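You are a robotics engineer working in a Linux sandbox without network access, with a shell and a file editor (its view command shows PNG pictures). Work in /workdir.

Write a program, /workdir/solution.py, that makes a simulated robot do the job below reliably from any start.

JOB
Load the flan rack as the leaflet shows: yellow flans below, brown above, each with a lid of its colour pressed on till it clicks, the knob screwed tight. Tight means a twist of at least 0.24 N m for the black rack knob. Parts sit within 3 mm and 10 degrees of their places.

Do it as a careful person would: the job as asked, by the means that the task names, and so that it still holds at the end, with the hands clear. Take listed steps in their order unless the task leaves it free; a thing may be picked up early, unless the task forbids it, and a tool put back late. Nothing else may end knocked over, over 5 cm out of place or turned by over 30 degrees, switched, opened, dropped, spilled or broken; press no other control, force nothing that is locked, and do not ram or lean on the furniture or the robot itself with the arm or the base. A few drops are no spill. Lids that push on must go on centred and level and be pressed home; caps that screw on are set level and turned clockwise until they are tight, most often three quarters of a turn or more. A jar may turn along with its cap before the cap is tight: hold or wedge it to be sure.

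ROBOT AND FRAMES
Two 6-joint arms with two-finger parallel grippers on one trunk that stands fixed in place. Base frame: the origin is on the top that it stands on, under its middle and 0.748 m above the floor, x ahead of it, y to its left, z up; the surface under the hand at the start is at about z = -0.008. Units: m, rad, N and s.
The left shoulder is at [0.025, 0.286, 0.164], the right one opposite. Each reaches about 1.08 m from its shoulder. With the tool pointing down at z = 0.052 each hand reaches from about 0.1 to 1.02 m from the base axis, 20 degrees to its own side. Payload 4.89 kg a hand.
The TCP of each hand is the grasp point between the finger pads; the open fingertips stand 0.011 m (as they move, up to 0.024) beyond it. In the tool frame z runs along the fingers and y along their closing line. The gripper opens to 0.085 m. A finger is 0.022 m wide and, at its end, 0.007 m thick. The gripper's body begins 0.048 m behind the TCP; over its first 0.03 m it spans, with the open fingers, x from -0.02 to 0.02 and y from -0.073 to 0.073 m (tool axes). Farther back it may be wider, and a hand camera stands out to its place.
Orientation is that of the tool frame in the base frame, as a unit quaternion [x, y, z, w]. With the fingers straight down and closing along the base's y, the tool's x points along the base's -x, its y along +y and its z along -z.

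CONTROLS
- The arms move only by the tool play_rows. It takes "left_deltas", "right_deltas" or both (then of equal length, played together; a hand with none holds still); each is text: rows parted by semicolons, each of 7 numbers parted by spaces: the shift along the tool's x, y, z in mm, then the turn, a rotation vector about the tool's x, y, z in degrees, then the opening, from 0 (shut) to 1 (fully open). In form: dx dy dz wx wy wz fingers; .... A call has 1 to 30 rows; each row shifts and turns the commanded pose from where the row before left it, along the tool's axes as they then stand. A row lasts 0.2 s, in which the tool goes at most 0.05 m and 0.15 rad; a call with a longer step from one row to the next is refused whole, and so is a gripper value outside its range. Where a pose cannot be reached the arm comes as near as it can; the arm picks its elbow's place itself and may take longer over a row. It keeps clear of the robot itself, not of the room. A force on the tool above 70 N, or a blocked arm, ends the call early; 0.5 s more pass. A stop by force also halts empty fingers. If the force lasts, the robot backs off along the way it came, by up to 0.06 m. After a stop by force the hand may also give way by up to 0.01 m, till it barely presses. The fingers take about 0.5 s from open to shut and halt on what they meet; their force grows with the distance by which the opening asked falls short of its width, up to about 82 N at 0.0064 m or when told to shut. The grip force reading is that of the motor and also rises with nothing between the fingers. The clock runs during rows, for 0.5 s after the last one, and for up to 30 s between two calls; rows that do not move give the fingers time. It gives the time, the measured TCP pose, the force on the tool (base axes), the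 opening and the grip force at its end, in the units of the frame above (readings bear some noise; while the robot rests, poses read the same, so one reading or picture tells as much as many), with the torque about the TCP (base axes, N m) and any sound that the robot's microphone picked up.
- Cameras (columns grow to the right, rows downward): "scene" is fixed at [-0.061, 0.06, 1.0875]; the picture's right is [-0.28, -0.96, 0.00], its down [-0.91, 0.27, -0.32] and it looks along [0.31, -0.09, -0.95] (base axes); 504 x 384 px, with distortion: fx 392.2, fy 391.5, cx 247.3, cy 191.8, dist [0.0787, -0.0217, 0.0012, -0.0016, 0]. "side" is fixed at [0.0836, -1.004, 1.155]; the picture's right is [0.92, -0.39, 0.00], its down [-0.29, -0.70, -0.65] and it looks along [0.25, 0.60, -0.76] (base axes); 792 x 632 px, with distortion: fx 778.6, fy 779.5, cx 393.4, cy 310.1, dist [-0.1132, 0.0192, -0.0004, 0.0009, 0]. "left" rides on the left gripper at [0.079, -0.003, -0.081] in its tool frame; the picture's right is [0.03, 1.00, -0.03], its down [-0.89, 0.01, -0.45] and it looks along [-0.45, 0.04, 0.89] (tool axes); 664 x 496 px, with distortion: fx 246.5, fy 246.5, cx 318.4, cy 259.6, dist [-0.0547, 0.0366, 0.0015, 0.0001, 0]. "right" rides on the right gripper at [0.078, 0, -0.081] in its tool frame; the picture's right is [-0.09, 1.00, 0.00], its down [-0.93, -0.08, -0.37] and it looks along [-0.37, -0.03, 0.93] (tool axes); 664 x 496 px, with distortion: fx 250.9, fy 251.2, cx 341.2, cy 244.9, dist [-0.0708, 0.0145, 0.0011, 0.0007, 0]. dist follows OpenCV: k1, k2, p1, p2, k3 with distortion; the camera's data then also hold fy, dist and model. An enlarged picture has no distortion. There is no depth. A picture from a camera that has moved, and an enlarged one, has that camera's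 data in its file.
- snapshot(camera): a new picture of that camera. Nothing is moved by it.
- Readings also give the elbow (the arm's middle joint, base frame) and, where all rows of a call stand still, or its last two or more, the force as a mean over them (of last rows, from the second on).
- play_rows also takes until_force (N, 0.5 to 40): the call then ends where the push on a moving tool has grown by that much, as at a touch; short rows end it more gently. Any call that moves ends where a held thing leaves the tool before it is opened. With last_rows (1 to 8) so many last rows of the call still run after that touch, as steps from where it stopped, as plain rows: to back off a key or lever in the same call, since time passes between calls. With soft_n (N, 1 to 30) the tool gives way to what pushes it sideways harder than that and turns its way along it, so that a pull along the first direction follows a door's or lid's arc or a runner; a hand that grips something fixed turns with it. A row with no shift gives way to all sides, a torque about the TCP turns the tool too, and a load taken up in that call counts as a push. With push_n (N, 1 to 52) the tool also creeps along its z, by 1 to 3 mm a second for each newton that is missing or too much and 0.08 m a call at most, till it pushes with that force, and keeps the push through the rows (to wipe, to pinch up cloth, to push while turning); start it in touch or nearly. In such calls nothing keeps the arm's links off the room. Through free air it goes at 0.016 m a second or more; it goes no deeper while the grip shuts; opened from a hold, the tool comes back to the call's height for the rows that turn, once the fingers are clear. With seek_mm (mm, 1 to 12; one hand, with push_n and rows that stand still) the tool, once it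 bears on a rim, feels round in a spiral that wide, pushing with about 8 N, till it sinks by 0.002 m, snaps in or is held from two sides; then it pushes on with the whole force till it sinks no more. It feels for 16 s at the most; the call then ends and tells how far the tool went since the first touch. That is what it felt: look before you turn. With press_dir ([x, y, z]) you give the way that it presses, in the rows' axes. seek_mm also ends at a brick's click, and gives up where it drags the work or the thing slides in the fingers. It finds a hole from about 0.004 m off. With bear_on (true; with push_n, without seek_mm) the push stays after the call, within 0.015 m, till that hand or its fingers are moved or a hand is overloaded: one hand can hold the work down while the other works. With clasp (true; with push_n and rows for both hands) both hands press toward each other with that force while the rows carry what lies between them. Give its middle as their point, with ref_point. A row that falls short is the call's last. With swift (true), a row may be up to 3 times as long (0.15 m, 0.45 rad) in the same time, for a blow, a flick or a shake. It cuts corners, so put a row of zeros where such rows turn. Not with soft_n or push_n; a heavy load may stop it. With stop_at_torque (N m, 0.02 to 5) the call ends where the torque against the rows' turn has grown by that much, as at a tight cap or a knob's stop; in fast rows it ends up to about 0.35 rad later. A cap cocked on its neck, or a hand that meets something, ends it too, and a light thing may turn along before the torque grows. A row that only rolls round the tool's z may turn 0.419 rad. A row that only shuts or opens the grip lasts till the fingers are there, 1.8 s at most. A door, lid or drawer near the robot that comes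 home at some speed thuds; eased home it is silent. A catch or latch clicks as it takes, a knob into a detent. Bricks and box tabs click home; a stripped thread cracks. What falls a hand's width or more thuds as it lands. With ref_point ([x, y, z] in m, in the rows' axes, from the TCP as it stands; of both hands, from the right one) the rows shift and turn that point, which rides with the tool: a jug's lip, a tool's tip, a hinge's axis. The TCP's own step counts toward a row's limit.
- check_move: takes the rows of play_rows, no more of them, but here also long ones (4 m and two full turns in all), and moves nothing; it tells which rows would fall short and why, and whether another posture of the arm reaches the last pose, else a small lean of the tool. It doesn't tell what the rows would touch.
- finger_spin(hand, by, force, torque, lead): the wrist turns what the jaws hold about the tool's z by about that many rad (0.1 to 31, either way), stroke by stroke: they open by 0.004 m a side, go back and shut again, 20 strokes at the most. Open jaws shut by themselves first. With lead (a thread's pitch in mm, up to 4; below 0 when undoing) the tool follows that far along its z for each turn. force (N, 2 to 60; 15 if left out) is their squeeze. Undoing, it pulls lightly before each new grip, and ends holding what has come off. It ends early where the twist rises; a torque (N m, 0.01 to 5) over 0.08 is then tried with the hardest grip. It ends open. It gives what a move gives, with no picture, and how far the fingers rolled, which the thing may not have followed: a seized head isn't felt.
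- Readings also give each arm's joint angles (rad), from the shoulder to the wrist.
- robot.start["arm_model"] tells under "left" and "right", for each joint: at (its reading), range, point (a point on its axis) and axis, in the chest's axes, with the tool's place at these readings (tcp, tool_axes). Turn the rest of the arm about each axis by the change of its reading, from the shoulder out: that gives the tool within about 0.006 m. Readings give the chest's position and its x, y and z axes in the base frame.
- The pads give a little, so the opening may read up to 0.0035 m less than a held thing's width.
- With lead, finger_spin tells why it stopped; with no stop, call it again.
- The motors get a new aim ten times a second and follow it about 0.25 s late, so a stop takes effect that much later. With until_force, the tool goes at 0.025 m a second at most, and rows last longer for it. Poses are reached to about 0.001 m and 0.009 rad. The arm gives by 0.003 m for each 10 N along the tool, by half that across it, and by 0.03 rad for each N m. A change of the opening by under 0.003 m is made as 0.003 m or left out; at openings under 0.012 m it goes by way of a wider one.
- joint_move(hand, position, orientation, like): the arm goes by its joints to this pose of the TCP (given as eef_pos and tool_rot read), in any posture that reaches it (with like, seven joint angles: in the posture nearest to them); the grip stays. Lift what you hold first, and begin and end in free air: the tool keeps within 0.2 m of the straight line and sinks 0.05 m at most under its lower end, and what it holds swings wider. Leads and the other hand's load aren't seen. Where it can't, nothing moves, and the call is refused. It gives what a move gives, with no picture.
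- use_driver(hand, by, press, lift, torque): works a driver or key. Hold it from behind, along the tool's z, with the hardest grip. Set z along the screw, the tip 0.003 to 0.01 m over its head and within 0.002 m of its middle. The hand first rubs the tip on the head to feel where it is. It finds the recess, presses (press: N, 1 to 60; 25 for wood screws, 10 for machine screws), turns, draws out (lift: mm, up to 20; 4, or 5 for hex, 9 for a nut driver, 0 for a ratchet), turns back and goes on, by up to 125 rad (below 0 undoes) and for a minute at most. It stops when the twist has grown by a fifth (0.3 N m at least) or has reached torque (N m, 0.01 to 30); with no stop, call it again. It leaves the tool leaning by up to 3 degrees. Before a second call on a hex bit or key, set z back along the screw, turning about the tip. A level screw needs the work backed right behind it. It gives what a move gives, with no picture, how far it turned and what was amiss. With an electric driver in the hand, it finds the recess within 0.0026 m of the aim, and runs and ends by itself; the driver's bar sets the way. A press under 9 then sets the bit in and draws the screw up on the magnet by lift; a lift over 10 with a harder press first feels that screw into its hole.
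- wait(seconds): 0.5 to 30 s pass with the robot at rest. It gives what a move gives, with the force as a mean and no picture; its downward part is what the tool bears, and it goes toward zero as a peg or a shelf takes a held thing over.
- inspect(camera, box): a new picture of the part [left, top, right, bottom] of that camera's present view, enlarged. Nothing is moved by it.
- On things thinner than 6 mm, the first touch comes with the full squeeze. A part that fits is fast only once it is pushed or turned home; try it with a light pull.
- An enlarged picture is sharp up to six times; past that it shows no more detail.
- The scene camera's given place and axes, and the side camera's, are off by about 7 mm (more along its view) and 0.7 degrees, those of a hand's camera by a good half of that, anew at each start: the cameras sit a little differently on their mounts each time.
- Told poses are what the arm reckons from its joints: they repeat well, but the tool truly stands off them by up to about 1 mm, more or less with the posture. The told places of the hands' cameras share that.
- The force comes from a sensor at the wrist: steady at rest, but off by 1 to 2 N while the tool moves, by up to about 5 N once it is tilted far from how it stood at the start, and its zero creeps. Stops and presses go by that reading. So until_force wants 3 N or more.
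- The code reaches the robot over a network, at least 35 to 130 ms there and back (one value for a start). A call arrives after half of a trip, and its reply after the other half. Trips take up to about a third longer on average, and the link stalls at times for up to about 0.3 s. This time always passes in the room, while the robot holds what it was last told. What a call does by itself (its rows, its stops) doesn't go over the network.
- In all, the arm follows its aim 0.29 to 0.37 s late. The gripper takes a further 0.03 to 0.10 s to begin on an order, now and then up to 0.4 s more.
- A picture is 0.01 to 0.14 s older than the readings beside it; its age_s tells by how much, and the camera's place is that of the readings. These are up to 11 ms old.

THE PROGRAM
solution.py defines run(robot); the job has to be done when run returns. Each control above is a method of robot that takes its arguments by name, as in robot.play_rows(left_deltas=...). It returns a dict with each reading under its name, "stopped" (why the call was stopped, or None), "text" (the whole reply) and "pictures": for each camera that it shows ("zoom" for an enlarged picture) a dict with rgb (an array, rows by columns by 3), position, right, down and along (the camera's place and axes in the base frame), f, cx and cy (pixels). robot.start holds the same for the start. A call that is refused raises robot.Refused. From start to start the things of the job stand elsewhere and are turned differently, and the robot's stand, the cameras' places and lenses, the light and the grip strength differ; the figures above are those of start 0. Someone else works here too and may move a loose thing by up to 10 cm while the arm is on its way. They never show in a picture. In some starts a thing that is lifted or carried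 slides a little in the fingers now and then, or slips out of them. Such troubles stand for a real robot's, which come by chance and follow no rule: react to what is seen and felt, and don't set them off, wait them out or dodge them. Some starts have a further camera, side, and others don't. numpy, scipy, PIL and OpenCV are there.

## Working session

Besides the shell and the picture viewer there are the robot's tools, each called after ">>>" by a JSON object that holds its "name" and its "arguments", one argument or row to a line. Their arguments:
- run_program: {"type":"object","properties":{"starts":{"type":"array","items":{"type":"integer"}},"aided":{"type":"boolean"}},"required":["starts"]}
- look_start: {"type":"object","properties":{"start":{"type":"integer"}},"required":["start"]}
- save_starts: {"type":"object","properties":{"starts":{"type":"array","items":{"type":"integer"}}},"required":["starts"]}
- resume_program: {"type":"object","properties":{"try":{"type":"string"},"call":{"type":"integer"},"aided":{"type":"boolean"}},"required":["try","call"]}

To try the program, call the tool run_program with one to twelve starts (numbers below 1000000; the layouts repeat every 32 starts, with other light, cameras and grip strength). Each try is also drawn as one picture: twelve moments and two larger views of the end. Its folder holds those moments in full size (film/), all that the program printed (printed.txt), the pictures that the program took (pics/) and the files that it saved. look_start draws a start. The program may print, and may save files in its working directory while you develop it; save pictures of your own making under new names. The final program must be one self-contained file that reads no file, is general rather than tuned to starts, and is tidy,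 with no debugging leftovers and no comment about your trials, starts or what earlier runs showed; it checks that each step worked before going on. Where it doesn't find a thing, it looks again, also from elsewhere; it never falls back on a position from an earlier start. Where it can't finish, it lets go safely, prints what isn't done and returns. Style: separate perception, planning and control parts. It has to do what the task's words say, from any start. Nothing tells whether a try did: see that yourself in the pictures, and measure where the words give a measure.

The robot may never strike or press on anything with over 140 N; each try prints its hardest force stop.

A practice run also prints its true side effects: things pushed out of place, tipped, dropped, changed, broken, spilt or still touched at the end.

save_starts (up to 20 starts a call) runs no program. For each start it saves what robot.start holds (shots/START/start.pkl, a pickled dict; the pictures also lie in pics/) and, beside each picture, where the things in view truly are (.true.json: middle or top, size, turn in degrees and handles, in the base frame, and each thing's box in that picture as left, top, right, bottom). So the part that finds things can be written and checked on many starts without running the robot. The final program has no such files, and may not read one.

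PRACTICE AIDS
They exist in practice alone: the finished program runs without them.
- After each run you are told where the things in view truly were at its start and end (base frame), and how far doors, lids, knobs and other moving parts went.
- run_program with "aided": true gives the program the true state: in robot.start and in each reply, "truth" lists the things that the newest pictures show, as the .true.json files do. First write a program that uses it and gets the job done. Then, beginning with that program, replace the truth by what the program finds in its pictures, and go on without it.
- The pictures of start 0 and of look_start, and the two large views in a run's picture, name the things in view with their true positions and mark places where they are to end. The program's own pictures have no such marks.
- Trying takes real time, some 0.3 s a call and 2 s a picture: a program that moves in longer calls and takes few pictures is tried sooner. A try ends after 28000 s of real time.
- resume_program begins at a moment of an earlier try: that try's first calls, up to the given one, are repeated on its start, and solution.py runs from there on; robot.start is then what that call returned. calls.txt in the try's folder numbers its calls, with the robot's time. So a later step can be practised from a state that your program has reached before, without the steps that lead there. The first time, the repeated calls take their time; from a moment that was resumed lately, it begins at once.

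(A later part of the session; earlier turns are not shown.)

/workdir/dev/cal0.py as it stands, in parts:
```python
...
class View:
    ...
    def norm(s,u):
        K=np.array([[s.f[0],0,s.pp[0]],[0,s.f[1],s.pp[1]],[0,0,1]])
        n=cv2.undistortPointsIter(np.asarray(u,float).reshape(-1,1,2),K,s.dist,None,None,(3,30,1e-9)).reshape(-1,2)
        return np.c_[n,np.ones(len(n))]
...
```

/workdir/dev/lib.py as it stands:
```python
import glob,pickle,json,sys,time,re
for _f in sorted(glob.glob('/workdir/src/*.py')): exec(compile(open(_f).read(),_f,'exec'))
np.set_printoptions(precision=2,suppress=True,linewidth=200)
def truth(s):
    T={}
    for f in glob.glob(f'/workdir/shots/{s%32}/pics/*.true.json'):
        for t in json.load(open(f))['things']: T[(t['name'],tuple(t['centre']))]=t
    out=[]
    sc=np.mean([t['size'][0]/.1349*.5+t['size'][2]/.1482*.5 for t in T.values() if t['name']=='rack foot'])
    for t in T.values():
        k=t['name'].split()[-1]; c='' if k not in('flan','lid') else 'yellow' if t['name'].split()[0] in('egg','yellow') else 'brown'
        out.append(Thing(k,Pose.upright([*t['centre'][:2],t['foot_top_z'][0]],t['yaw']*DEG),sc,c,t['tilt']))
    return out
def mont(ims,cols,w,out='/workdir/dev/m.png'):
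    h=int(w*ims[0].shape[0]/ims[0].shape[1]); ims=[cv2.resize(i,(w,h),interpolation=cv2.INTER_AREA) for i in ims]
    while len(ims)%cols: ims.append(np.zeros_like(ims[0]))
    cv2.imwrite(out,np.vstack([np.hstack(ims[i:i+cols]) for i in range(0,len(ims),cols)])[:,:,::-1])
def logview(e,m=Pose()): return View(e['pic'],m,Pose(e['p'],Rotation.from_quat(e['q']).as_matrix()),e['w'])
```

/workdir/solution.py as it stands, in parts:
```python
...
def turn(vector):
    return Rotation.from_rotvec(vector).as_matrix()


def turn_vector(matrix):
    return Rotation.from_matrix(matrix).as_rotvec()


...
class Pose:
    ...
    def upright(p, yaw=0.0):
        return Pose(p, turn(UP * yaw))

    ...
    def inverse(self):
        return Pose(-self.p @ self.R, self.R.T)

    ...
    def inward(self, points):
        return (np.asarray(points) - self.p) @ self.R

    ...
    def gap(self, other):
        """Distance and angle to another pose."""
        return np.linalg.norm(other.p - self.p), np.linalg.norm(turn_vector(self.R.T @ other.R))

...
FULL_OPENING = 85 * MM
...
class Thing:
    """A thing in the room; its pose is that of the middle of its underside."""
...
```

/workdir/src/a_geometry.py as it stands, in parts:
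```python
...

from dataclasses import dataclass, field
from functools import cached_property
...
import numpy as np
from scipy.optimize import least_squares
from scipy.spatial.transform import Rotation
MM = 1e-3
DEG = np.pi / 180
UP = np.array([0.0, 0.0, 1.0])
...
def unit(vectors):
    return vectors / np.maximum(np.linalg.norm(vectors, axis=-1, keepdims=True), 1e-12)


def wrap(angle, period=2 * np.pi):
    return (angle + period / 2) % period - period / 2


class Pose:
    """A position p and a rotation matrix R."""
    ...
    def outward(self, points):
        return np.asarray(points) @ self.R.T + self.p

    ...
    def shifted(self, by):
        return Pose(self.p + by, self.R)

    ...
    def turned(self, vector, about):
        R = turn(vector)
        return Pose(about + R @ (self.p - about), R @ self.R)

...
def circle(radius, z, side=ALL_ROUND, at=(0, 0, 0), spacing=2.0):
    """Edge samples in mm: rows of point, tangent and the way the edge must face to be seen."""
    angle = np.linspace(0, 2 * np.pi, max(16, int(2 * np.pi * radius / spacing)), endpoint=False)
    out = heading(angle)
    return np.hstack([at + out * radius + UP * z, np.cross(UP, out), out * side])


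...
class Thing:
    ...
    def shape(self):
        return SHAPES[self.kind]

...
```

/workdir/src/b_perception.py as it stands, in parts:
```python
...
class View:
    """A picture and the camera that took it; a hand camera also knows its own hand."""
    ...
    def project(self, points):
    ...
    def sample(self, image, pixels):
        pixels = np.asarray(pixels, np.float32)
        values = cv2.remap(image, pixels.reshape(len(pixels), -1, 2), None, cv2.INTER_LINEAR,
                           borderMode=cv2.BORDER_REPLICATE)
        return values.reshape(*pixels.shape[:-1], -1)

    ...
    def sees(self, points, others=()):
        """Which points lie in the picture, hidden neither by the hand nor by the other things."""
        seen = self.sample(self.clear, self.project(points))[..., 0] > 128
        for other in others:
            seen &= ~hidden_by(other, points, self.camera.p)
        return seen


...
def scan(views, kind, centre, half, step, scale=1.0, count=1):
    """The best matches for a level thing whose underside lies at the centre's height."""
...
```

View /workdir/start0/pics/000_side.png

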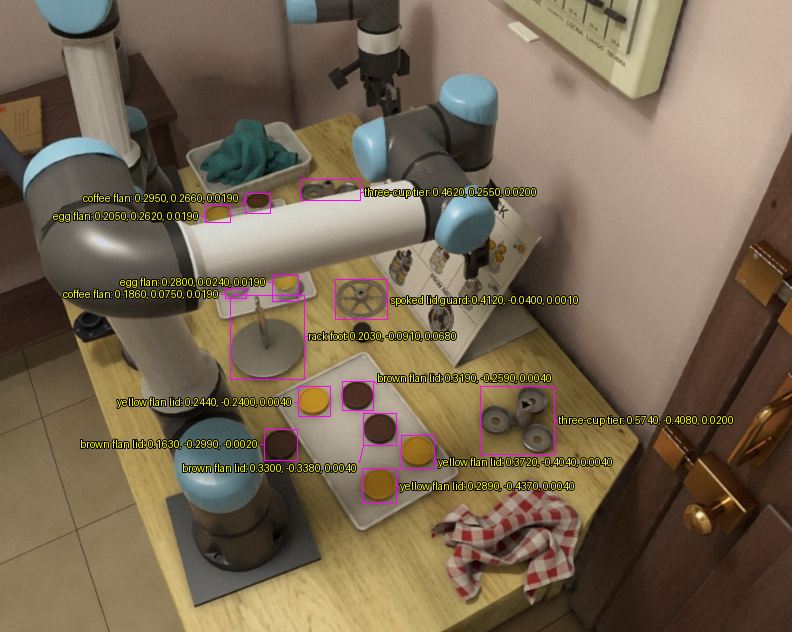

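```bash
cd /workdir && cat >> dev/lib.py <<'E'
def draw(v,things,k=2,col=(255,0,0),others=None):
    im=cv2.resize(v.rgb,None,fx=k,fy=k,interpolation=cv2.INTER_CUBIC)
    for t in things:
        P=t.pose.outward(t.shape.points*t.scale); F=t.shape.facing@t.pose.R.T
        ok=((v.camera.p-P)*F).sum(1)>=0
        ok&=v.sees(P,[t] if others is None else others)
        for u in (v.project(P)[ok]+.5)*k-.5:
            cv2.circle(im,(int(round(u[0])),int(round(u[1]))),0 if k<2 else 1,col,-1)
    return im
def survey(s,zoom=False):
    L=pickle.load(open(f'/workdir/runs/006_start{s}/log.pkl','rb')); C=pickle.load(open('/workdir/dev/cal6.pkl','rb'))
    return {side:[logview(e,Pose(*C[s,side][:2])) for e in L if e['side']==side and e['tag'].endswith('_z')==zoom] for side in('right','left')},(C[s,'right'][2]+C[s,'left'][2])/2
E
cat > dev/t3.py <<'E'
from lib import *
for s in [0, 3, 6, 11, 15, 17, 19, 21, 24, 29]:
    V,z=survey(s); A=V['right']+V['left']; T=truth(s); t0=time.time(); F=[]
    print('start',s,'scale',round(T[0].scale,3))
    for kind,vs,c,half,step,n,dz in (('foot',A,(.28,0),(.2,.25),2,1,0),('guard',A,(.42,0),(.2,.25),2,1,0),('knob',A,(.42,0),(.2,.3),1.2,1,0),
        ('tier',V['right'],(.5,-.33),(.25,.28),2,1,0),('tier',V['left'],(.5,.28),(.25,.28),2,1,0),
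        ('lid',V['right'],(.28,-.28),(.26,.26),1.6,6,4),('flan',V['left'],(.28,.24),(.26,.28),1.6,6,6),
        ('tray',V['right'],(.28,-.28),(.35,.35),3,1,0),('tray',V['left'],(.28,.24),(.35,.35),3,1,0)):
        t1=time.time()
        f=scan(vs,kind,np.array([*c,z+dz*MM]),half,step*MM,T[0].scale if kind in('flan','lid','knob','tier') else 1,n+1); F+=f[:n]
        tr=[t for t in T if t.kind==kind]
        err=[min([np.linalg.norm((t.pose.p-a.pose.p)[:2]) for t in tr] or [0])/MM for a in f]
        print('  ',kind,np.array([a.score for a in f]),np.round(err),round(time.time()-t1,1))
    if s==int(sys.argv[1]): mont([draw(v,F,1) for v in A[:9]],3,664)
E
python dev/t3.py 17
```

```text
start 0 scale 1.024
   foot [0.73 0.31] [  1. 219.] 0.2
   guard [0.67 0.14] [  0. 241.] 0.5
   knob [0.71 0.3 ] [0. 0.] 0.6
   tier [0.6  0.38] [ 14. 293.] 1.2
   tier [0.72 0.28] [10. 96.] 1.2
   lid [0.82 0.79 0.78 0.78 0.77 0.72 0.52] [  1.   2.   3.   1.   3.   3. 148.] 0.4
   flan [0.8  0.79 0.77 0.75 0.75 0.71 0.4 ] [  1.   2.   1.   2.   2.   0. 129.] 0.2
   tray [0.69 0.43] [0. 0.] 0.6
   tray [0.6  0.59] [0. 0.] 0.6
start 3 scale 0.986
   foot [0.8  0.26] [  1. 133.] 0.1
   guard [0.71 0.15] [  0. 241.] 0.5
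   knob [0.68 0.33] [0. 0.] 0.4
   tier [0.54 0.27] [ 11. 267.] 1.1
   tier [0.65 0.26] [11. 79.] 1.1
   lid [0.84 0.83 0.83 0.8  0.77 0.74 0.65] [  2.   2.   3.   2.   2.   4. 146.] 0.3
   flan [0.79 0.79 0.77 0.74 0.74 0.72 0.36] [  1.   1.   1.   1.   2.   1. 152.] 0.2
   tray [0.81 0.43] [0. 0.] 0.6
   tray [0.76 0.76] [0. 0.] 0.6
start 6 scale 1.01
   foot [0.74 0.27] [  1. 157.] 0.1
   guard [0.6 0.2] [  1. 248.] 0.5
   knob [0.7  0.32] [0. 0.] 0.4
   tier [0.74 0.28] [11. 77.] 1.2
   tier [0.57 0.25] [ 10. 163.] 1.2
   lid [0.84 0.83 0.81 0.8  0.76 0.76 0.73] [  2.   3.   2.   2.   2.   2. 166.] 0.3
   flan [0.8  0.79 0.76 0.74 0.71 0.7  0.35] [  1.   1.   1.   1.   1.   5. 141.] 0.2
   tray [0.68 0.34] [0. 0.] 0.6
   tray [0.57 0.42] [0. 0.] 0.6
start 11 scale 0.986
   foot [0.77 0.31] [  1. 189.] 0.2
   guard [0.62 0.17] [  2. 249.] 0.5
   knob [0.71 0.33] [0. 0.] 0.4
   tier [0.73 0.32] [  9. 207.] 1.1
   tier [0.58 0.26] [11. 89.] 1.1
   lid [0.8  0.79 0.78 0.78 0.75 0.73 0.73] [  2.   2.   3.   1.   2.   5. 128.] 0.3
   flan [0.81 0.8  0.76 0.76 0.75 0.73 0.34] [ 0.  2.  1.  1.  1.  0. 97.] 0.2
   tray [0.5  0.39] [0. 0.] 0.6
   tray [0.45 0.44] [0. 0.] 0.6
start 15 scale 0.989
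   foot [0.85 0.35] [  0. 213.] 0.2
   guard [0.72 0.17] [  1. 260.] 0.5
   knob [0.71 0.42] [0. 0.] 0.4
   tier [0.71 0.38] [ 13. 246.] 1.1
   tier [0.58 0.26] [10. 86.] 1.1
   lid [0.84 0.82 0.82 0.8  0.78 0.76 0.7 ] [  3.   2.   1.   1.   4.   1. 153.] 0.3
   flan [0.81 0.78 0.77 0.75 0.75 0.74 0.4 ] [ 1.  0.  0.  2.  1.  1. 97.] 0.2
   tray [0.8  0.45] [0. 0.] 0.6
   tray [0.77 0.48] [0. 0.] 0.6
start 17 scale 1.024
   foot [0.85 0.32] [  1. 189.] 0.2
   guard [0.73 0.19] [  1. 276.] 0.5
   knob [0.68 0.3 ] [0. 0.] 0.4
   tier [0.63 0.43] [ 10. 131.] 1.2
   tier [0.62 0.26] [13. 98.] 1.2
   lid [0.84 0.84 0.83 0.8  0.79 0.64 0.63] [ 3.  1.  3.  2.  1.  5. 96.] 0.3
   flan [0.77 0.75 0.72 0.72 0.63 0.61 0.37] [  1.   1.   2.   2.   2.   4. 151.] 0.2
   tray [0.62 0.4 ] [0. 0.] 0.6
   tray [0.61 0.5 ] [0. 0.] 0.6
start 19 scale 0.978
   foot [0.76 0.28] [  2. 184.] 0.2
   guard [0.7  0.22] [  1. 233.] 0.5
   knob [0.68 0.3 ] [0. 0.] 0.4
   tier [0.54 0.37] [ 11. 255.] 1.1
   tier [0.69 0.29] [12. 74.] 1.1
   lid [0.79 0.79 0.78 0.78 0.77 0.76 0.56] [  2.   1.   2.   1.   4.   2. 143.] 0.3
   flan [0.78 0.77 0.76 0.75 0.75 0.75 0.37] [  2.   0.   1.   2.   0.   2. 144.] 0.2
   tray [0.61 0.48] [0. 0.] 0.6
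   tray [0.69 0.62] [0. 0.] 0.6
start 21 scale 0.971
   foot [0.68 0.35] [  3. 183.] 0.2
   guard [0.56 0.16] [  1. 236.] 0.5
   knob [0.61 0.33] [0. 0.] 0.4
   tier [0.56 0.4 ] [  8. 206.] 1.1
   tier [0.53 0.31] [ 12. 200.] 1.1
   lid [0.84 0.84 0.83 0.82 0.81 0.71 0.48] [  2.   3.   1.   1.   3.   4. 137.] 0.3
   flan [0.79 0.79 0.79 0.75 0.72 0.72 0.35] [  2.   1.   1.   0.   0.   4. 114.] 0.2
   tray [0.65 0.49] [0. 0.] 0.6
   tray [0.67 0.42] [0. 0.] 0.6
start 24 scale 1.01
   foot [0.77 0.31] [  2. 162.] 0.2
   guard [0.64 0.15] [  1. 221.] 0.5
   knob [0.68 0.29] [0. 0.] 0.4
   tier [0.62 0.28] [ 12. 228.] 1.2
   tier [0.6  0.27] [ 12. 189.] 1.2
   lid [0.83 0.82 0.81 0.8  0.76 0.63 0.58] [  1.   2.   1.   2.   2.   1. 131.] 0.3
   flan [0.77 0.73 0.73 0.72 0.71 0.7  0.33] [  2.   1.   0.   1.   1.   1. 121.] 0.2
   tray [0.6  0.48] [0. 0.] 0.6
   tray [0.61 0.53] [0. 0.] 0.6
start 29 scale 1.031
   foot [0.75 0.28] [  0. 287.] 0.2
   guard [0.72 0.15] [ 1. 53.] 0.5
   knob [0.71 0.34] [0. 0.] 0.4
   tier [0.65 0.39] [ 12. 271.] 1.2
   tier [0.72 0.28] [11. 77.] 1.2
   lid [0.83 0.82 0.81 0.8  0.79 0.79 0.68] [  2.   2.   3.   3.   4.   2. 163.] 0.3
   flan [0.79 0.78 0.78 0.77 0.75 0.73 0.37] [  0.   0.   2.   2.   1.   1. 102.] 0.2
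   tray [0.73 0.44] [0. 0.] 0.6
   tray [0.69 0.49] [0. 0.] 0.6
```

View /workdir/dev/m.png

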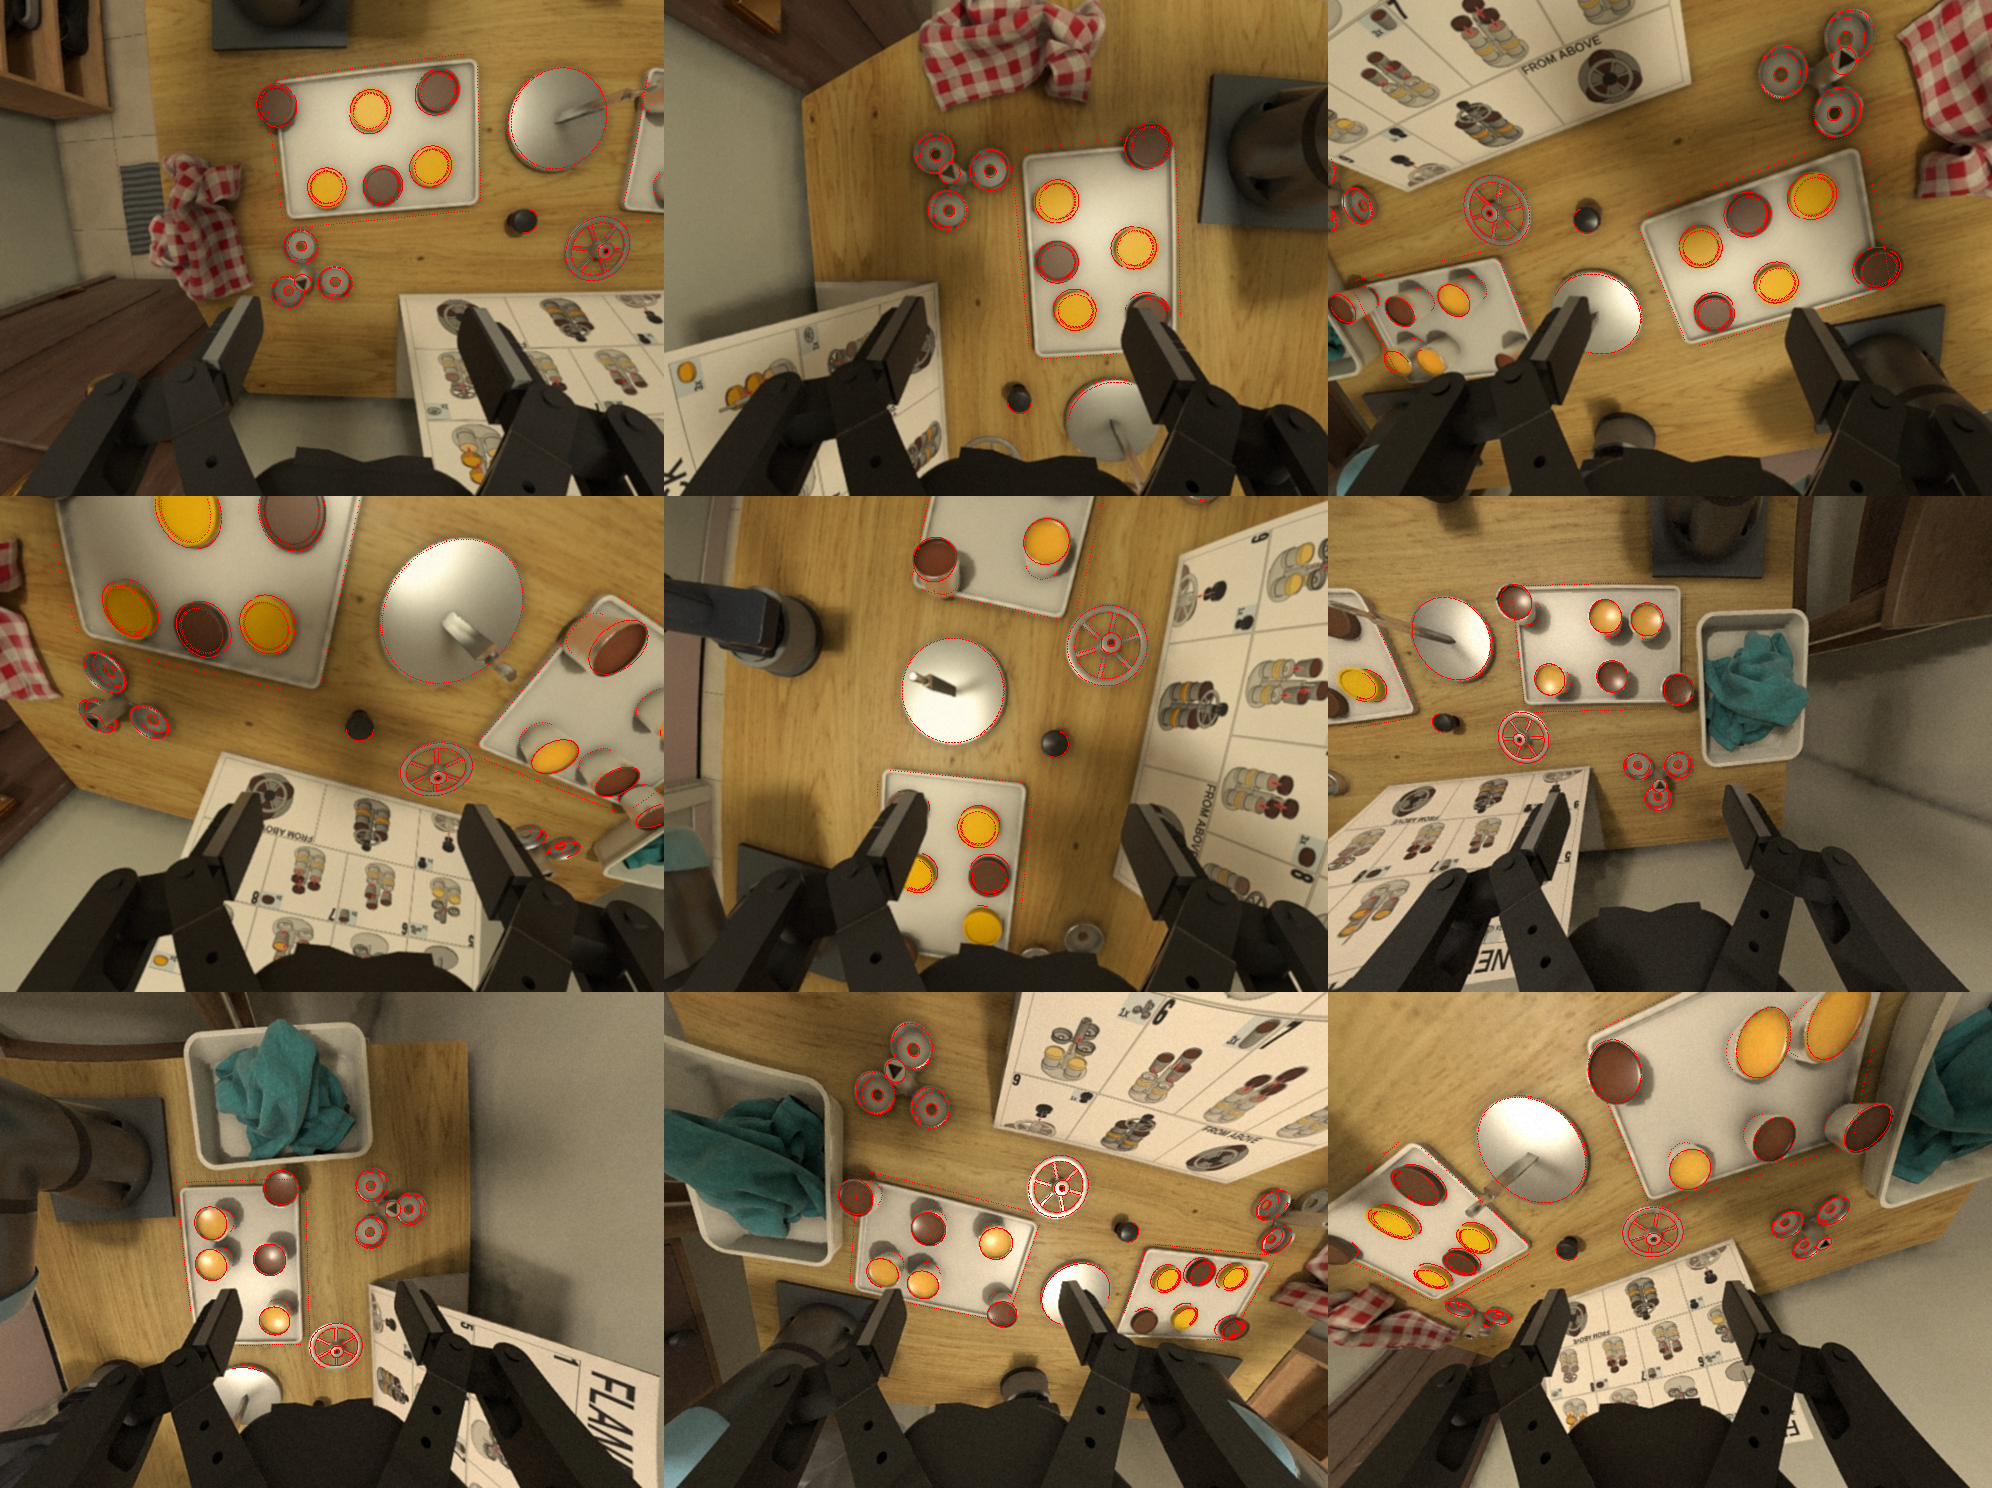

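```bash
cd /workdir && sed -i 's/^from scipy.optimize import least_squares/from scipy.ndimage import gaussian_filter1d\nfrom scipy.optimize import least_squares/' src/a_geometry.py && cat >> src/b_perception.py <<'E'


def edge_hits(view, thing, others, reach):
    """The picture's edges near the thing's visible ones.

    For each visible edge sample: how it moves across the sight line as the thing shifts, turns and
    grows, and the offsets and strengths of the picture's edges along that way. Also the pixel's size.
    """
    shape, pose = thing.shape, thing.pose
    points, tangents = pose.outward(shape.points * thing.scale), shape.tangents @ pose.R.T
    rays = points - view.camera.p
    pixel = np.linalg.norm(rays.mean(0)) / view.focal[0]
    seen = ((rays @ pose.R * shape.facing).sum(1) <= 0) & view.sees(points, [thing, *others])
    if seen.sum() < 8:
        return None
    points, tangents, normals = points[seen], tangents[seen], unit(np.cross(rays, tangents))[seen]
    step = max(0.7 * pixel, 0.1 * MM)
    offsets = np.arange(-int(reach / step) - 4, int(reach / step) + 5) * step
    probes = points[:, None] + normals[:, None] * offsets[:, None]
    profile = np.mean([view.sample(view.tones, view.project(probes + tangents[:, None] * k * step))
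                       for k in (-2, 0, 2)], 0)
    slope = np.linalg.norm(gaussian_filter1d(profile, 1.0, axis=1, order=1), axis=2)
    before, here, after = slope[:, :-2], slope[:, 1:-1], slope[:, 2:]
    peak = (here > before) & (here >= after)
    between = peak * 0.5 * (after - before) / np.maximum(2 * here - before - after, 1e-9)
    strength = peak * here ** 2 / (here ** 2 + 0.02 ** 2) * np.sqrt(here / (slope.max(1, keepdims=True) + 1e-9))
    arms = points - pose.p
    motion = np.column_stack([normals, np.cross(arms, normals), (arms * normals).sum(1)])
    return motion, offsets[1:-1] + between * step, strength, pixel


def slack(across, up, lean=0.0, yaw=0.0, scale=0.0):
    """How far a fit may be expected to stray from its first guess (mm, degrees, fraction)."""
    return np.diag([across * MM, across * MM, up * MM, lean * DEG, lean * DEG, yaw * DEG, scale])


def fit(things, views, freedom, others=(), blur=2.0 * MM):
    """Moves things, as one body about the first one's origin, until their edges match the pictures.

    The columns of freedom are the ways it may move. The score tells how much of the edges is found.
    """
    strayed, score = np.zeros(freedom.shape[1]), 0.0
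    for width in np.geomspace(blur, 0.25 * MM, 5):
        origin = things[0].pose.p
        hits = []
        for view, thing in product(views, things):
            hit = edge_hits(view, thing, [t for t in (*things, *others) if t is not thing], 2.5 * width + 0.5 * MM)
            if hit:
                lever, motion = thing.pose.p - origin, hit[0]
                motion[:, 3:] += np.column_stack([np.cross(lever, motion[:, :3]), motion[:, :3] @ lever])
                hits.append((motion @ freedom, *hit[1:]))
        if not hits:
            break
        step = np.zeros_like(strayed)
        for _ in range(8):
            stiffness, pull, found = np.eye(len(step)), -strayed, []
            for motion, offsets, strength, pixel in hits:
                spread = max(width, 0.8 * pixel)
                match = strength * np.exp(-0.5 * ((offsets - (motion @ step)[:, None]) / spread) ** 2)
                total = match.sum(1)
                weight = 0.1 / (total + 0.2) / spread ** 2
                stiffness = stiffness + motion.T @ (motion * (total * weight)[:, None])
                pull = pull + motion.T @ ((match * offsets).sum(1) * weight)
                found.append(match.max(1))
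            step = np.linalg.solve(stiffness, pull)
        strayed, change, score = strayed + step, freedom @ step, np.concatenate(found).mean()
        things = [replace(t, scale=t.scale * (1 + change[6]),
                          pose=t.pose.shifted((t.pose.p - origin) * change[6]).turned(change[3:6], origin).shifted(change[:3]))
                  for t in things]
    return [replace(t, score=score) for t in things]
E
sed -i 's/^from dataclasses import dataclass, field/from dataclasses import dataclass, field, replace/' src/a_geometry.py
cat > dev/t4.py <<'E'
from lib import *
for s in [0, 3, 6, 11, 15, 17, 19, 21, 24, 29]:
    V,z=survey(s); Z,_=survey(s,True); A=V['right']+V['left']; AZ=Z['right']+Z['left']; T=truth(s); F=[]
    print('start',s,'scale',round(T[0].scale,3))
    for kind,vs,c,half,step,n,dz in (('foot',A,(.28,0),(.2,.25),2,1,0),('guard',A,(.42,0),(.2,.25),2,1,0),
        ('tier',V['right'],(.5,-.33),(.25,.28),2,1,0),('tier',V['left'],(.5,.28),(.25,.28),2,1,0),
        ('lid',V['right'],(.28,-.28),(.26,.26),1.6,6,4),('flan',V['left'],(.28,.24),(.26,.28),1.6,6,6)):
        t1=time.time()
        f=scan(vs,kind,np.array([*c,z+dz*MM]),half,step*MM,F[0].scale if F else 1,n)
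        rows=[]
        for a in f:
            b,=fit([a],vs,slack(4,4,8 if kind in('lid','flan') else 0,5,.03),blur=3*MM); F.append(b)
            t=min([t for t in T if t.kind==kind],key=lambda t:np.linalg.norm((t.pose.p-a.pose.p)[:2]))
            mid=b.pose.outward(UP*b.height/2)
            rows.append([*((mid-t.pose.p)[:2]/MM),(b.pose.p[2]-t.pose.p[2])/MM,b.pose.lean/DEG,t.score,b.scale/t.scale*100-100,b.score, wrap(b.pose.yaw-t.pose.yaw+30*DEG,b.shape.period or 1e-9)/DEG])
        rows=np.array(rows)
        if n==1: print('  ',kind,rows[0])
        else:
            lv=rows[:,4]<2; print('  ',kind,'mean',rows[lv].mean(0),'sd',rows[lv].std(0)[:4]); [print('      tilted',r) for r in rows[~lv]]
E
python dev/t4.py
```

```text
start 0 scale 1.024
   foot [ 0.37 -0.65  3.02  0.    0.   -1.61  0.68  0.  ]
   guard [-0.38 -0.35 -1.21  0.    0.    0.56  0.72 29.48]
   tier [-9.54 -7.75 -2.08  0.    0.    0.01  0.68 -0.1 ]
   tier [-10.37  -0.98  -3.26   0.     0.     0.58   0.72   0.55]
   lid mean [ 0.01 -0.07  1.23  7.32  0.   -3.3   0.68  0.  ] sd [0.88 0.68 1.21 2.71]
   flan mean [ 0.51 -0.72 -0.65  1.57  0.   -0.3   0.87 -0.  ] sd [0.35 0.61 1.4  0.53]
start 3 scale 0.986
   foot [0.8  0.08 0.58 0.   0.   0.26 0.86 0.  ]
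   guard [  1.     0.38   0.43   0.     0.     0.78   0.7  -29.56]
   tier [11.46  2.84 -0.31  0.    0.    0.54  0.68  0.34]
   tier [-9.43 -5.03 -1.24  0.    0.    0.64  0.74  0.55]
   lid mean [ 1.58 -0.27  1.33  6.96  0.   -2.52  0.71 -0.  ] sd [0.68 0.66 1.46 2.66]
   flan mean [ 0.31 -0.15  0.06  1.76  0.   -0.46  0.86  0.  ] sd [0.43 0.65 1.28 0.4 ]
start 6 scale 1.01
   foot [ 0.66 -0.    2.66  0.    0.   -1.34  0.7  -0.  ]
   guard [  0.14  -0.88  -0.87   0.     0.     1.2    0.67 -29.67]
   tier [  5.19 -10.55  -0.92   0.     0.     0.64   0.75   0.18]
   tier [ 9.91  5.33 -0.72  0.    0.   -0.04  0.69  0.18]
   lid mean [ 0.57 -0.03 -0.57  5.74  0.   -2.31  0.74 -0.  ] sd [0.42 0.21 0.59 1.94]
   flan mean [ 0.34  0.18  0.12  1.01  0.   -0.16  0.85  0.  ] sd [0.28 0.36 0.62 0.28]
      tilted [-0.19  0.64  6.94 10.39 11.   -0.18  0.85 -0.  ]
start 11 scale 0.986
   foot [ 0.38  0.97  0.89  0.    0.   -0.37  0.81 -0.  ]
   guard [-0.89  0.26 -0.74  0.    0.    0.64  0.7  29.93]
   tier [ 5.82 -9.03 -1.99  0.    0.    1.03  0.75  0.  ]
   tier [ -3.23 -10.75  -1.92   0.     0.     0.84   0.68   0.04]
   lid mean [22.44 -2.7  -2.12  6.76  0.   -1.85  0.69  0.  ] sd [47.27  7.15  1.8   2.5 ]
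   flan mean [-0.35  0.41 -0.1   1.1   0.   -0.27  0.83 -0.  ] sd [0.25 0.32 0.69 0.39]
start 15 scale 0.989
   foot [ 0.32 -0.21  0.46  0.    0.    0.41  0.81  0.  ]
   guard [ -0.58   0.57   0.28   0.     0.     0.75   0.71 -29.63]
   tier [-2.84 10.39 -1.28  0.    0.    1.08  0.66 -0.25]
   tier [-7.6   5.38 -0.58  0.    0.    0.7   0.73  0.11]
   lid mean [-0.48 -0.02 -1.21  2.15  0.   -2.9   0.68 -0.  ] sd [0.4  0.47 1.11 0.84]
   flan mean [ 0.72 -0.06  0.06  0.67  0.   -0.28  0.86 -0.  ] sd [0.38 0.36 0.54 0.25]
start 17 scale 1.024
   foot [ 0.   -0.75  0.93  0.    0.   -0.96  0.72 -0.  ]
   guard [ -0.67  -0.78  -1.19   0.     0.     0.25   0.74 -29.82]
   tier [ -2.14 -11.17  -1.5    0.     0.     1.49   0.63   0.21]
   tier [-12.04   0.24  -1.67   0.     0.     1.02   0.7   -0.25]
   lid mean [15.22 -7.28 -1.33  4.81  0.   -3.43  0.65 -0.  ] sd [32.98 14.97  1.38  3.79]
   flan mean [-0.66 -0.54 -1.63  2.08  0.   -0.06  0.8  -0.  ] sd [0.47 0.67 1.02 1.31]
      tilted [-0.74  0.01  7.58 10.48 13.   -1.22  0.84  0.  ]
start 19 scale 0.978
   foot [ 0.04  0.63 -0.22  0.    0.   -0.23  0.85  0.  ]
   guard [-0.37  0.55 -0.76  0.    0.    0.23  0.7  29.94]
   tier [-7.74  6.46 -3.78  0.    0.    1.15  0.64  0.14]
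   tier [-11.31   1.33  -0.79   0.     0.     0.58   0.69   0.11]
   lid mean [ 0.47  0.14 -0.01  5.49  0.   -2.81  0.66  0.  ] sd [0.48 0.1  1.39 3.41]
   flan mean [-0.6   0.73 -1.02  1.03  0.    0.07  0.77 -0.  ] sd [0.68 0.3  0.68 0.65]
start 21 scale 0.971
   foot [-0.26  0.58 -0.17  0.    0.   -0.62  0.85  0.  ]
   guard [ -1.18  -0.07  -0.48   0.     0.    -0.45   0.62 -29.67]
   tier [-0.63 -9.4  -4.08  0.    0.    0.21  0.7   0.05]
   tier [-11.38  -1.02  -1.82   0.     0.     0.44   0.67  -0.36]
   lid mean [-0.    0.61 -2.17  5.39  0.   -2.31  0.7   0.  ] sd [0.28 0.27 0.68 1.93]
   flan mean [-0.57 -0.25  0.09  1.27  0.   -1.12  0.85  0.  ] sd [0.33 0.42 0.59 0.92]
      tilted [-0.63  0.61  6.79 12.13 13.   -0.82  0.82 -0.  ]
start 24 scale 1.01
   foot [-0.69  0.58  1.74  0.    0.   -0.91  0.75 -0.  ]
   guard [-0.74  1.16 -0.42  0.    0.    0.88  0.74 29.77]
   tier [ 3.71 10.6  -2.24  0.    0.    0.74  0.7  -0.08]
   tier [-10.75  -1.57  -0.99   0.     0.     0.15   0.74  -0.03]
   lid mean [ 0.27  0.53  1.19  7.11  0.   -3.4   0.71  0.  ] sd [0.33 0.57 0.46 2.14]
      tilted [ 0.18  1.18  3.75  4.88  8.   -1.1   0.66  0.  ]
      tilted [-0.14 -0.55  3.44 10.08  9.   -1.74  0.73  0.  ]
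   flan mean [ 0.37  0.92  0.11  2.04  0.   -0.22  0.85 -0.  ] sd [0.47 0.7  1.23 0.82]
start 29 scale 1.031
   foot [-0.25 -0.66  1.46  0.    0.   -0.93  0.69 -0.  ]
   guard [-0.08 -0.4  -0.32  0.    0.    0.38  0.76 29.62]
   tier [-2.65 10.6  -2.1   0.    0.    0.57  0.71 -0.24]
   tier [-5.61 -9.35  0.06  0.    0.    0.35  0.78 -0.37]
   lid mean [ 0.1  -0.31 -1.53  3.96  0.   -3.05  0.69 -0.  ] sd [0.51 0.39 0.47 2.29]
   flan mean [0.85 0.11 0.04 0.69 0.   0.05 0.87 0.  ] sd [0.23 0.28 0.58 0.29]
```

```bash
cd /workdir && cat > src/d_control.py <<'E'


# ======================================================================================
# Control: one arm with its gripper and camera
# ======================================================================================

def between(start, goal, stride=45 * MM):
    """Poses on the straight way to the goal, a row apart."""
    rotation = turn_vector(start.R.T @ goal.R)
    count = max(1, int(np.ceil(max(start.gap(goal)[0] / stride, np.linalg.norm(rotation) / 0.14))))
    return [Pose(start.p + (goal.p - start.p) * k, start.R @ turn(rotation * k))
            for k in np.arange(1, count + 1) / count]


class Arm:
    def __init__(self, robot, side):
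        self.robot, self.side = robot, side
        self.read(robot.start)
        self.aim, self.opening = self.pose, FULL_OPENING
        self.viewfinder = View(robot.start["pictures"][side])
        self.mount, self.mount_error = self.pose.inverse() @ self.viewfinder.told, Pose()

    def read(self, reply):
        own = {key[len(self.side) + 1:]: value for key, value in reply.items() if key.startswith(self.side)}
        self.pose = Pose(own["eef_pos"], Rotation.from_quat(own["tool_rot"]).as_matrix())
        self.force, self.torque = np.array(own["contact_force"]), np.array(own["wrist_torque"])
        self.width, self.joints = own["gripper_width"], np.array(own["joint angles"])
        return reply

    def rows(self, path):
        steps = [a.inverse() @ b for a, b in zip([self.aim, *path], path)]
        rows = [[*step.p / MM, *turn_vector(step.R) / DEG, self.opening / FULL_OPENING] for step in steps]
        return {f"{self.side}_deltas": "; ".join(" ".join(f"{value:.4f}" for value in row) for row in rows)}

    def follow(self, path, **options):
        """Plays the poses, one a row, as far as the first stop."""
        for first in range(0, len(path), 30):
            part = path[first:first + 30]
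            reply = self.read(self.robot.play_rows(**self.rows(part), **options))
            self.aim = part[-1]
            if reply["stopped"] or "push_n" in options or "soft_n" in options:
                self.aim = self.pose
                break
        return reply

    def go(self, goal, stride=45 * MM, settle=0, **options):
        return self.follow(between(self.aim, goal, stride) + [goal] * settle, **options)

    def set_opening(self, opening):
        self.opening = np.clip(opening, 0, FULL_OPENING)
        return self.follow([self.aim])

    def look(self, centre=None, radius=None):
        """A view from the hand's camera: all that it sees, or enlarged on a ball."""
        if centre is None:
            picture = self.robot.snapshot(camera=self.side)["pictures"][self.side]
        else:
            finder = self.viewfinder
            finder.camera = self.pose @ self.mount @ self.mount_error
            half = radius * finder.focal[0] / max(finder.camera.inward(centre)[2], 0.03)
            half = np.minimum(half * finder.size / finder.size[1], finder.size / 2)
            middle = np.clip(finder.project(centre), half, finder.size - half)
            box = np.rint([*middle - half, *middle + half]).astype(int).tolist()
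            picture = self.robot.inspect(camera=self.side, box=box)["pictures"]["zoom"]
        return View(picture, self.mount_error, self.pose, self.width)
E
cat > dev/wrap.py <<'E'


# ---------------------------------------------------------------- dev wrapper
import pickle, time, traceback, base64, zlib, re as _re
np.set_printoptions(precision=2, suppress=True, linewidth=220)
_LOGF = open('dev.txt', 'w'); _PICS = []; _ST = dict(n=0, t=0)
def log(*a):
    print(*a, file=_LOGF); _LOGF.flush()
def ps(P):
    return '(%.1f %.1f %.1f y%.1f l%.1f)' % (*P.p / MM, P.yaw / DEG, P.lean / DEG)
def hs(P):
    return '(%.1f %.1f %.1f y%.1f t%.1f)' % (*P.p / MM, np.arctan2(-P.R[0, 1], P.R[1, 1]) / DEG, 180 - P.lean / DEG)
class Spy:
    def __init__(s, r):
        s.r = r; s.start = r.start; s.Refused = r.Refused
    def __getattr__(s, name):
        def call(**k):
            _ST['n'] += 1
            short = {a: (v.count(';') + 1 if a.endswith('deltas') else v) for a, v in k.items()}
            try: o = getattr(s.r, name)(**k)
            except s.Refused as e:
                log('#%d' % _ST['n'], name, short, 'REFUSED', e); raise
            if name in ('snapshot', 'inspect'): return o
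            if name == 'check_move':
                if 'every row' not in o['text']: log('#%d' % _ST['n'], name, short, o['text'])
                return o
            side = k.get('hand') or ('left' if 'left_deltas' in k else 'right')
            extra = [l for l in o['text'].split('\n') if l.strip() and not _re.match(r'(t:|left_|right_|chest)', l)]
            P = Pose(o[side + '_eef_pos'], Rotation.from_quat(o[side + '_tool_rot']).as_matrix())
            log('#%d' % _ST['n'], 't%.0f' % o['t'], name if name != 'play_rows' else '', ' '.join('%s=%s' % (a.replace('_deltas', ''), np.round(v, 2) if not isinstance(v, (str, bool)) else v) for a, v in short.items()), hs(P),
                'F', np.array(o[side + '_contact_force']), 'T', np.array(o[side + '_wrist_torque']), 'w%.1f g%.0f' % (o[side + '_gripper_width'] / MM, o[side + '_grasp_force']),
                ('STOP<%s>' % o['stopped']) if o['stopped'] else '', ' | '.join(extra), {a: v for a, v in o.items() if not _re.match(r'(t$|left_|right_|chest|text|stopped|pictures|truth)', a)} or '')
            return o
        return call
_look = Arm.look
def look(s, *a, **k):
    v = _look(s, *a, **k)
    _PICS.append(dict(n=_ST['n'], side=s.side, png=cv2.imencode('.png', v.rgb)[1].tobytes(), told=(v.told.p, v.told.R), err=(s.mount_error.p, s.mount_error.R), focal=v.focal,
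                      middle=v.middle, dist=v.distortion, hand=(s.pose.p, s.pose.R), w=s.width, things=[]))
    v.index = len(_PICS) - 1
    log('#%d' % _ST['n'], 'pic', v.index, s.side, 'f%.0f' % v.focal[0])
    return v
Arm.look = look
def pack(t): return (t.kind, t.pose.p, t.pose.R, t.scale, t.colour, t.score)
def unpack(t): return Thing(t[0], Pose(t[1], t[2]), *t[3:])
def dump(): pickle.dump(_PICS, open('pics.pkl', 'wb'))
def spied(f):
    def run(robot):
        try: f(Spy(robot))
        except Exception:
            log(traceback.format_exc()); print(traceback.format_exc()[-600:])
        finally: dump()
    return run
E
cat > dev/build.py <<'E'
import sys,glob
parts=sorted(glob.glob('/workdir/src/*.py'))+(['/workdir/dev/wrap.py']+sys.argv[1:] if sys.argv[1:] else [])
open('/workdir/solution.py','w').write(''.join(open(p).read() for p in parts))
compile(open('/workdir/solution.py').read(),'solution.py','exec')
E
cat >> dev/lib.py <<'E'
def unpack(t): return Thing(t[0], Pose(t[1], t[2]), *t[3:])
def ps(P): return '(%.1f %.1f %.1f y%.1f l%.1f)' % (*P.p / MM, P.yaw / DEG, P.lean / DEG)
class Pics:
    def __init__(s,run): s.L=pickle.load(open(glob.glob(f'/workdir/runs/{run}*/pics.pkl')[0] if '_' not in run else f'/workdir/runs/{run}/pics.pkl','rb'))
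    def __len__(s): return len(s.L)
    def __getitem__(s,i):
        e=s.L[i]; p,R=e['told']
        err=[x['err'] for x in s.L if x['side']==e['side']][-1]
        pic=dict(rgb=cv2.imdecode(np.frombuffer(e['png'],np.uint8),1),position=p,right=R[:,0],down=R[:,1],along=R[:,2],f=e['focal'][0],fy=e['focal'][1],cx=e['middle'][0]+.5,cy=e['middle'][1]+.5,dist=e['dist'])
        v=View(pic,Pose(*err),Pose(*e['hand']),e['w']); v.things=[unpack(t) for t in e['things']]; v.index=i; v.side=e['side']; return v
def label(im,t): cv2.putText(im,str(t),(8,im.shape[0]//14),0,im.shape[0]/450,(0,255,255),2); return im
E
cat > dev/sp.py <<'E'
from lib import *
P=Pics(sys.argv[1]); idx=eval(sys.argv[2]) if sys.argv[2]!='all' else range(len(P)); cols=int(sys.argv[3]); w=int(sys.argv[4])
mont([label(draw(P[i],P[i].things if len(sys.argv)<6 else [],2,(0,255,0),P[i].things),i) for i in idx],cols,w)
E
cat > dev/t5.py <<'E'
from lib import *
for s in [0, 3, 6, 11, 15, 17, 19, 21, 24, 29]:
    V,z=survey(s); Z,_=survey(s,True); A=V['right']+V['left']; AZ=Z['right']+Z['left']; T=truth(s)
    f,=scan(A,'foot',np.array([.28,0,z]),(.2,.25),2*MM)
    f,=fit([f],A,slack(4,1,0,0,.03),blur=3*MM)
    t=[t for t in T if t.kind=='foot'][0]
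    R=[]
    for yaw in np.arange(0,120,20)*DEG:
        p,=fit([Thing('post',Pose.upright(f.pose.p,yaw),f.scale)],AZ,slack(1,1,0,10,0.01),blur=1*MM); R.append(p)
    R.sort(key=lambda p:-p.score)
    print(s,ps(f.pose),round(f.scale/t.scale,3),[(round(p.score,2),round(wrap(p.pose.yaw-t.pose.yaw+30*DEG,120*DEG)/DEG,1)) for p in R].__repr__().replace('np.float64',''),(R[0].pose.p-t.pose.p)/MM,R[0].scale/t.scale)
    if s==0:
        print(ps(R[0].pose),z)
        for kind,vs,c,half,step,n,dz in (('guard',V['right'],(.42,0),(.2,.25),2,1,0),('knob',V['right'],(.42,0),(.2,.3),1.2,1,0),
        ('tier',V['right'],(.5,-.33),(.25,.28),2,1,0),('tier',V['left'],(.5,.28),(.25,.28),2,1,0),
        ('lid',V['right'],(.28,-.28),(.26,.26),1.6,6,4),('flan',V['left'],(.28,.24),(.26,.28),1.6,6,6)):
            for a in scan(vs,kind,np.array([*c,z+dz*MM]),half,step*MM,t.scale,n):
                b,=fit([a],vs,slack(4,4,0,5,.0),blur=3*MM); tt=min(T,key=lambda t:np.linalg.norm((t.pose.p-a.pose.p)[:2])); print('   ',kind,tt.colour,ps(b.pose),ps(tt.pose))
E
python dev/t5.py; python -c "
import pickle;C=pickle.load(open('/workdir/dev/cal6.pkl','rb'))
from scipy.spatial.transform import Rotation as R
for s in('left','right'): print(s,C[0,s][0].round(5).tolist(),R.from_matrix(C[0,s][1]).as_rotvec().round(5).tolist(),C[0,s][2])"
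```

```text
0 (203.2 -91.7 -5.7 y0.0 l0.0) 0.986 [((0.74), (1.1)), ((0.73), (-0.0)), ((0.73), (2.0)), ((0.45), (-35.0)), ((0.43), (-39.2)), ((0.4), (59.3))] [-0.61 -0.64  2.09] 0.9863944762735454
(202.4 -91.6 -5.9 y76.1 l0.0) -0.008829205537401151
    guard  (411.0 -40.7 -8.1 y38.5 l0.0) (412.0 -40.0 -8.0 y-81.0 l0.0)
    knob  (376.9 -134.9 -9.3 y0.0 l0.0) (412.0 -40.0 -8.0 y-81.0 l0.0)
    tier  (564.4 -415.7 -10.0 y37.9 l0.0) (574.0 -408.0 -8.0 y-52.0 l0.0)
    tier  (451.5 253.9 -10.8 y4.6 l0.0) (462.0 255.0 -8.0 y-86.0 l0.0)
    lid brown (318.5 -260.2 -2.5 y0.0 l0.0) (319.0 -259.0 -2.0 y110.0 l0.0)
    lid brown (329.2 -339.0 -1.7 y0.0 l0.0) (330.0 -338.0 -2.0 y-141.0 l0.0)
    lid yellow (372.5 -404.4 -2.8 y0.0 l0.0) (372.0 -404.0 -2.0 y75.0 l0.0)
    lid yellow (243.3 -240.4 -3.4 y-0.0 l0.0) (244.0 -240.0 -2.0 y-85.0 l0.0)
    lid yellow (288.2 -437.3 -2.4 y0.0 l0.0) (289.0 -437.0 -2.0 y-125.0 l0.0)
    lid brown (163.4 -299.4 -7.1 y-0.0 l0.0) (163.0 -299.0 -8.0 y-7.0 l0.0)
    flan brown (186.3 73.4 -2.3 y0.0 l0.0) (186.0 75.0 -2.0 y97.0 l0.0)
    flan brown (185.8 175.1 -3.0 y0.0 l0.0) (186.0 176.0 -2.0 y-45.0 l0.0)
    flan brown (295.1 265.9 -4.5 y-0.0 l0.0) (295.0 266.0 -2.0 y0.0 l0.0)
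    flan yellow (281.2 23.9 -1.1 y0.0 l0.0) (280.0 24.0 -2.0 y142.0 l0.0)
    flan yellow (281.4 120.9 -2.8 y-0.0 l0.0) (281.0 122.0 -2.0 y-82.0 l0.0)
    flan yellow (205.0 261.5 -3.2 y-0.0 l0.0) (205.0 262.0 -2.0 y29.0 l0.0)
3 (285.8 -62.9 -0.5 y0.0 l0.0) 1.003 [((0.65), (3.0)), ((0.65), (3.5)), ((0.64), (2.2)), ((0.64), (2.6)), ((0.38), (35.2)), ((0.35), (-44.4))] [ 0.43 -0.12  1.02] 1.0070656379443876
6 (260.6 11.0 -1.7 y0.0 l0.0) 0.987 [((0.59), (-2.0)), ((0.56), (2.8)), ((0.56), (2.0)), ((0.56), (3.6)), ((0.56), (1.3)), ((0.29), (-54.2))] [ 0.3  -0.03  2.15] 0.9891215113833766
11 (279.4 32.0 -8.2 y0.0 l0.0) 0.996 [((0.61), (3.6)), ((0.61), (4.2)), ((0.61), (5.4)), ((0.61), (4.8)), ((0.39), (-48.6)), ((0.37), (-50.7))] [0.01 0.68 1.  ] 0.9964664650514529
15 (294.3 -24.2 -1.6 y0.0 l0.0) 1.004 [((0.57), (-0.3)), ((0.56), (-0.8)), ((0.56), (-1.4)), ((0.56), (-1.9)), ((0.34), (30.2)), ((0.31), (-38.5))] [ 0.32 -0.03  0.48] 1.0030627441385482
17 (249.0 -28.7 -7.3 y0.0 l0.0) 0.991 [((0.67), (-0.1)), ((0.67), (0.2)), ((0.67), (0.8)), ((0.67), (1.3)), ((0.4), (54.6)), ((0.39), (38.1))] [-0.13 -0.54  0.57] 0.9895314525108361
19 (304.0 -28.4 -3.2 y0.0 l0.0) 0.998 [((0.62), (-1.2)), ((0.62), (-1.9)), ((0.61), (-2.5)), ((0.61), (-0.7)), ((0.61), (-0.1)), ((0.3), (-53.0))] [-0.05  0.58  0.17] 0.9993349331573144
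21 (314.7 -6.4 -8.2 y0.0 l0.0) 0.994 [((0.64), (-3.0)), ((0.63), (-2.1)), ((0.63), (-1.6)), ((0.63), (-2.6)), ((0.45), (-22.9)), ((0.31), (39.7))] [-0.07  0.62  0.53] 0.9953515864630803
24 (289.3 -76.4 -6.5 y0.0 l0.0) 0.991 [((0.58), (-0.8)), ((0.58), (-1.5)), ((0.58), (-2.1)), ((0.57), (-2.7)), ((0.4), (-53.2)), ((0.4), (-54.4))] [-0.88  0.14  1.84] 0.9976305599121983
29 (267.7 -106.7 -0.8 y0.0 l0.0) 0.992 [((0.66), (-1.0)), ((0.66), (-1.4)), ((0.65), (-0.4)), ((0.65), (-2.6)), ((0.42), (-45.9)), ((0.27), (25.3))] [-1.06 -0.52  0.49] 0.9909776803063302
left [2e-05, -0.00267, 0.00113] [0.00115, -0.00189, 0.00068] -0.009856415274908301
right [-0.00339, 0.00214, 0.00295] [-0.00561, -0.00217, 0.00038] -0.007801995799894001
```

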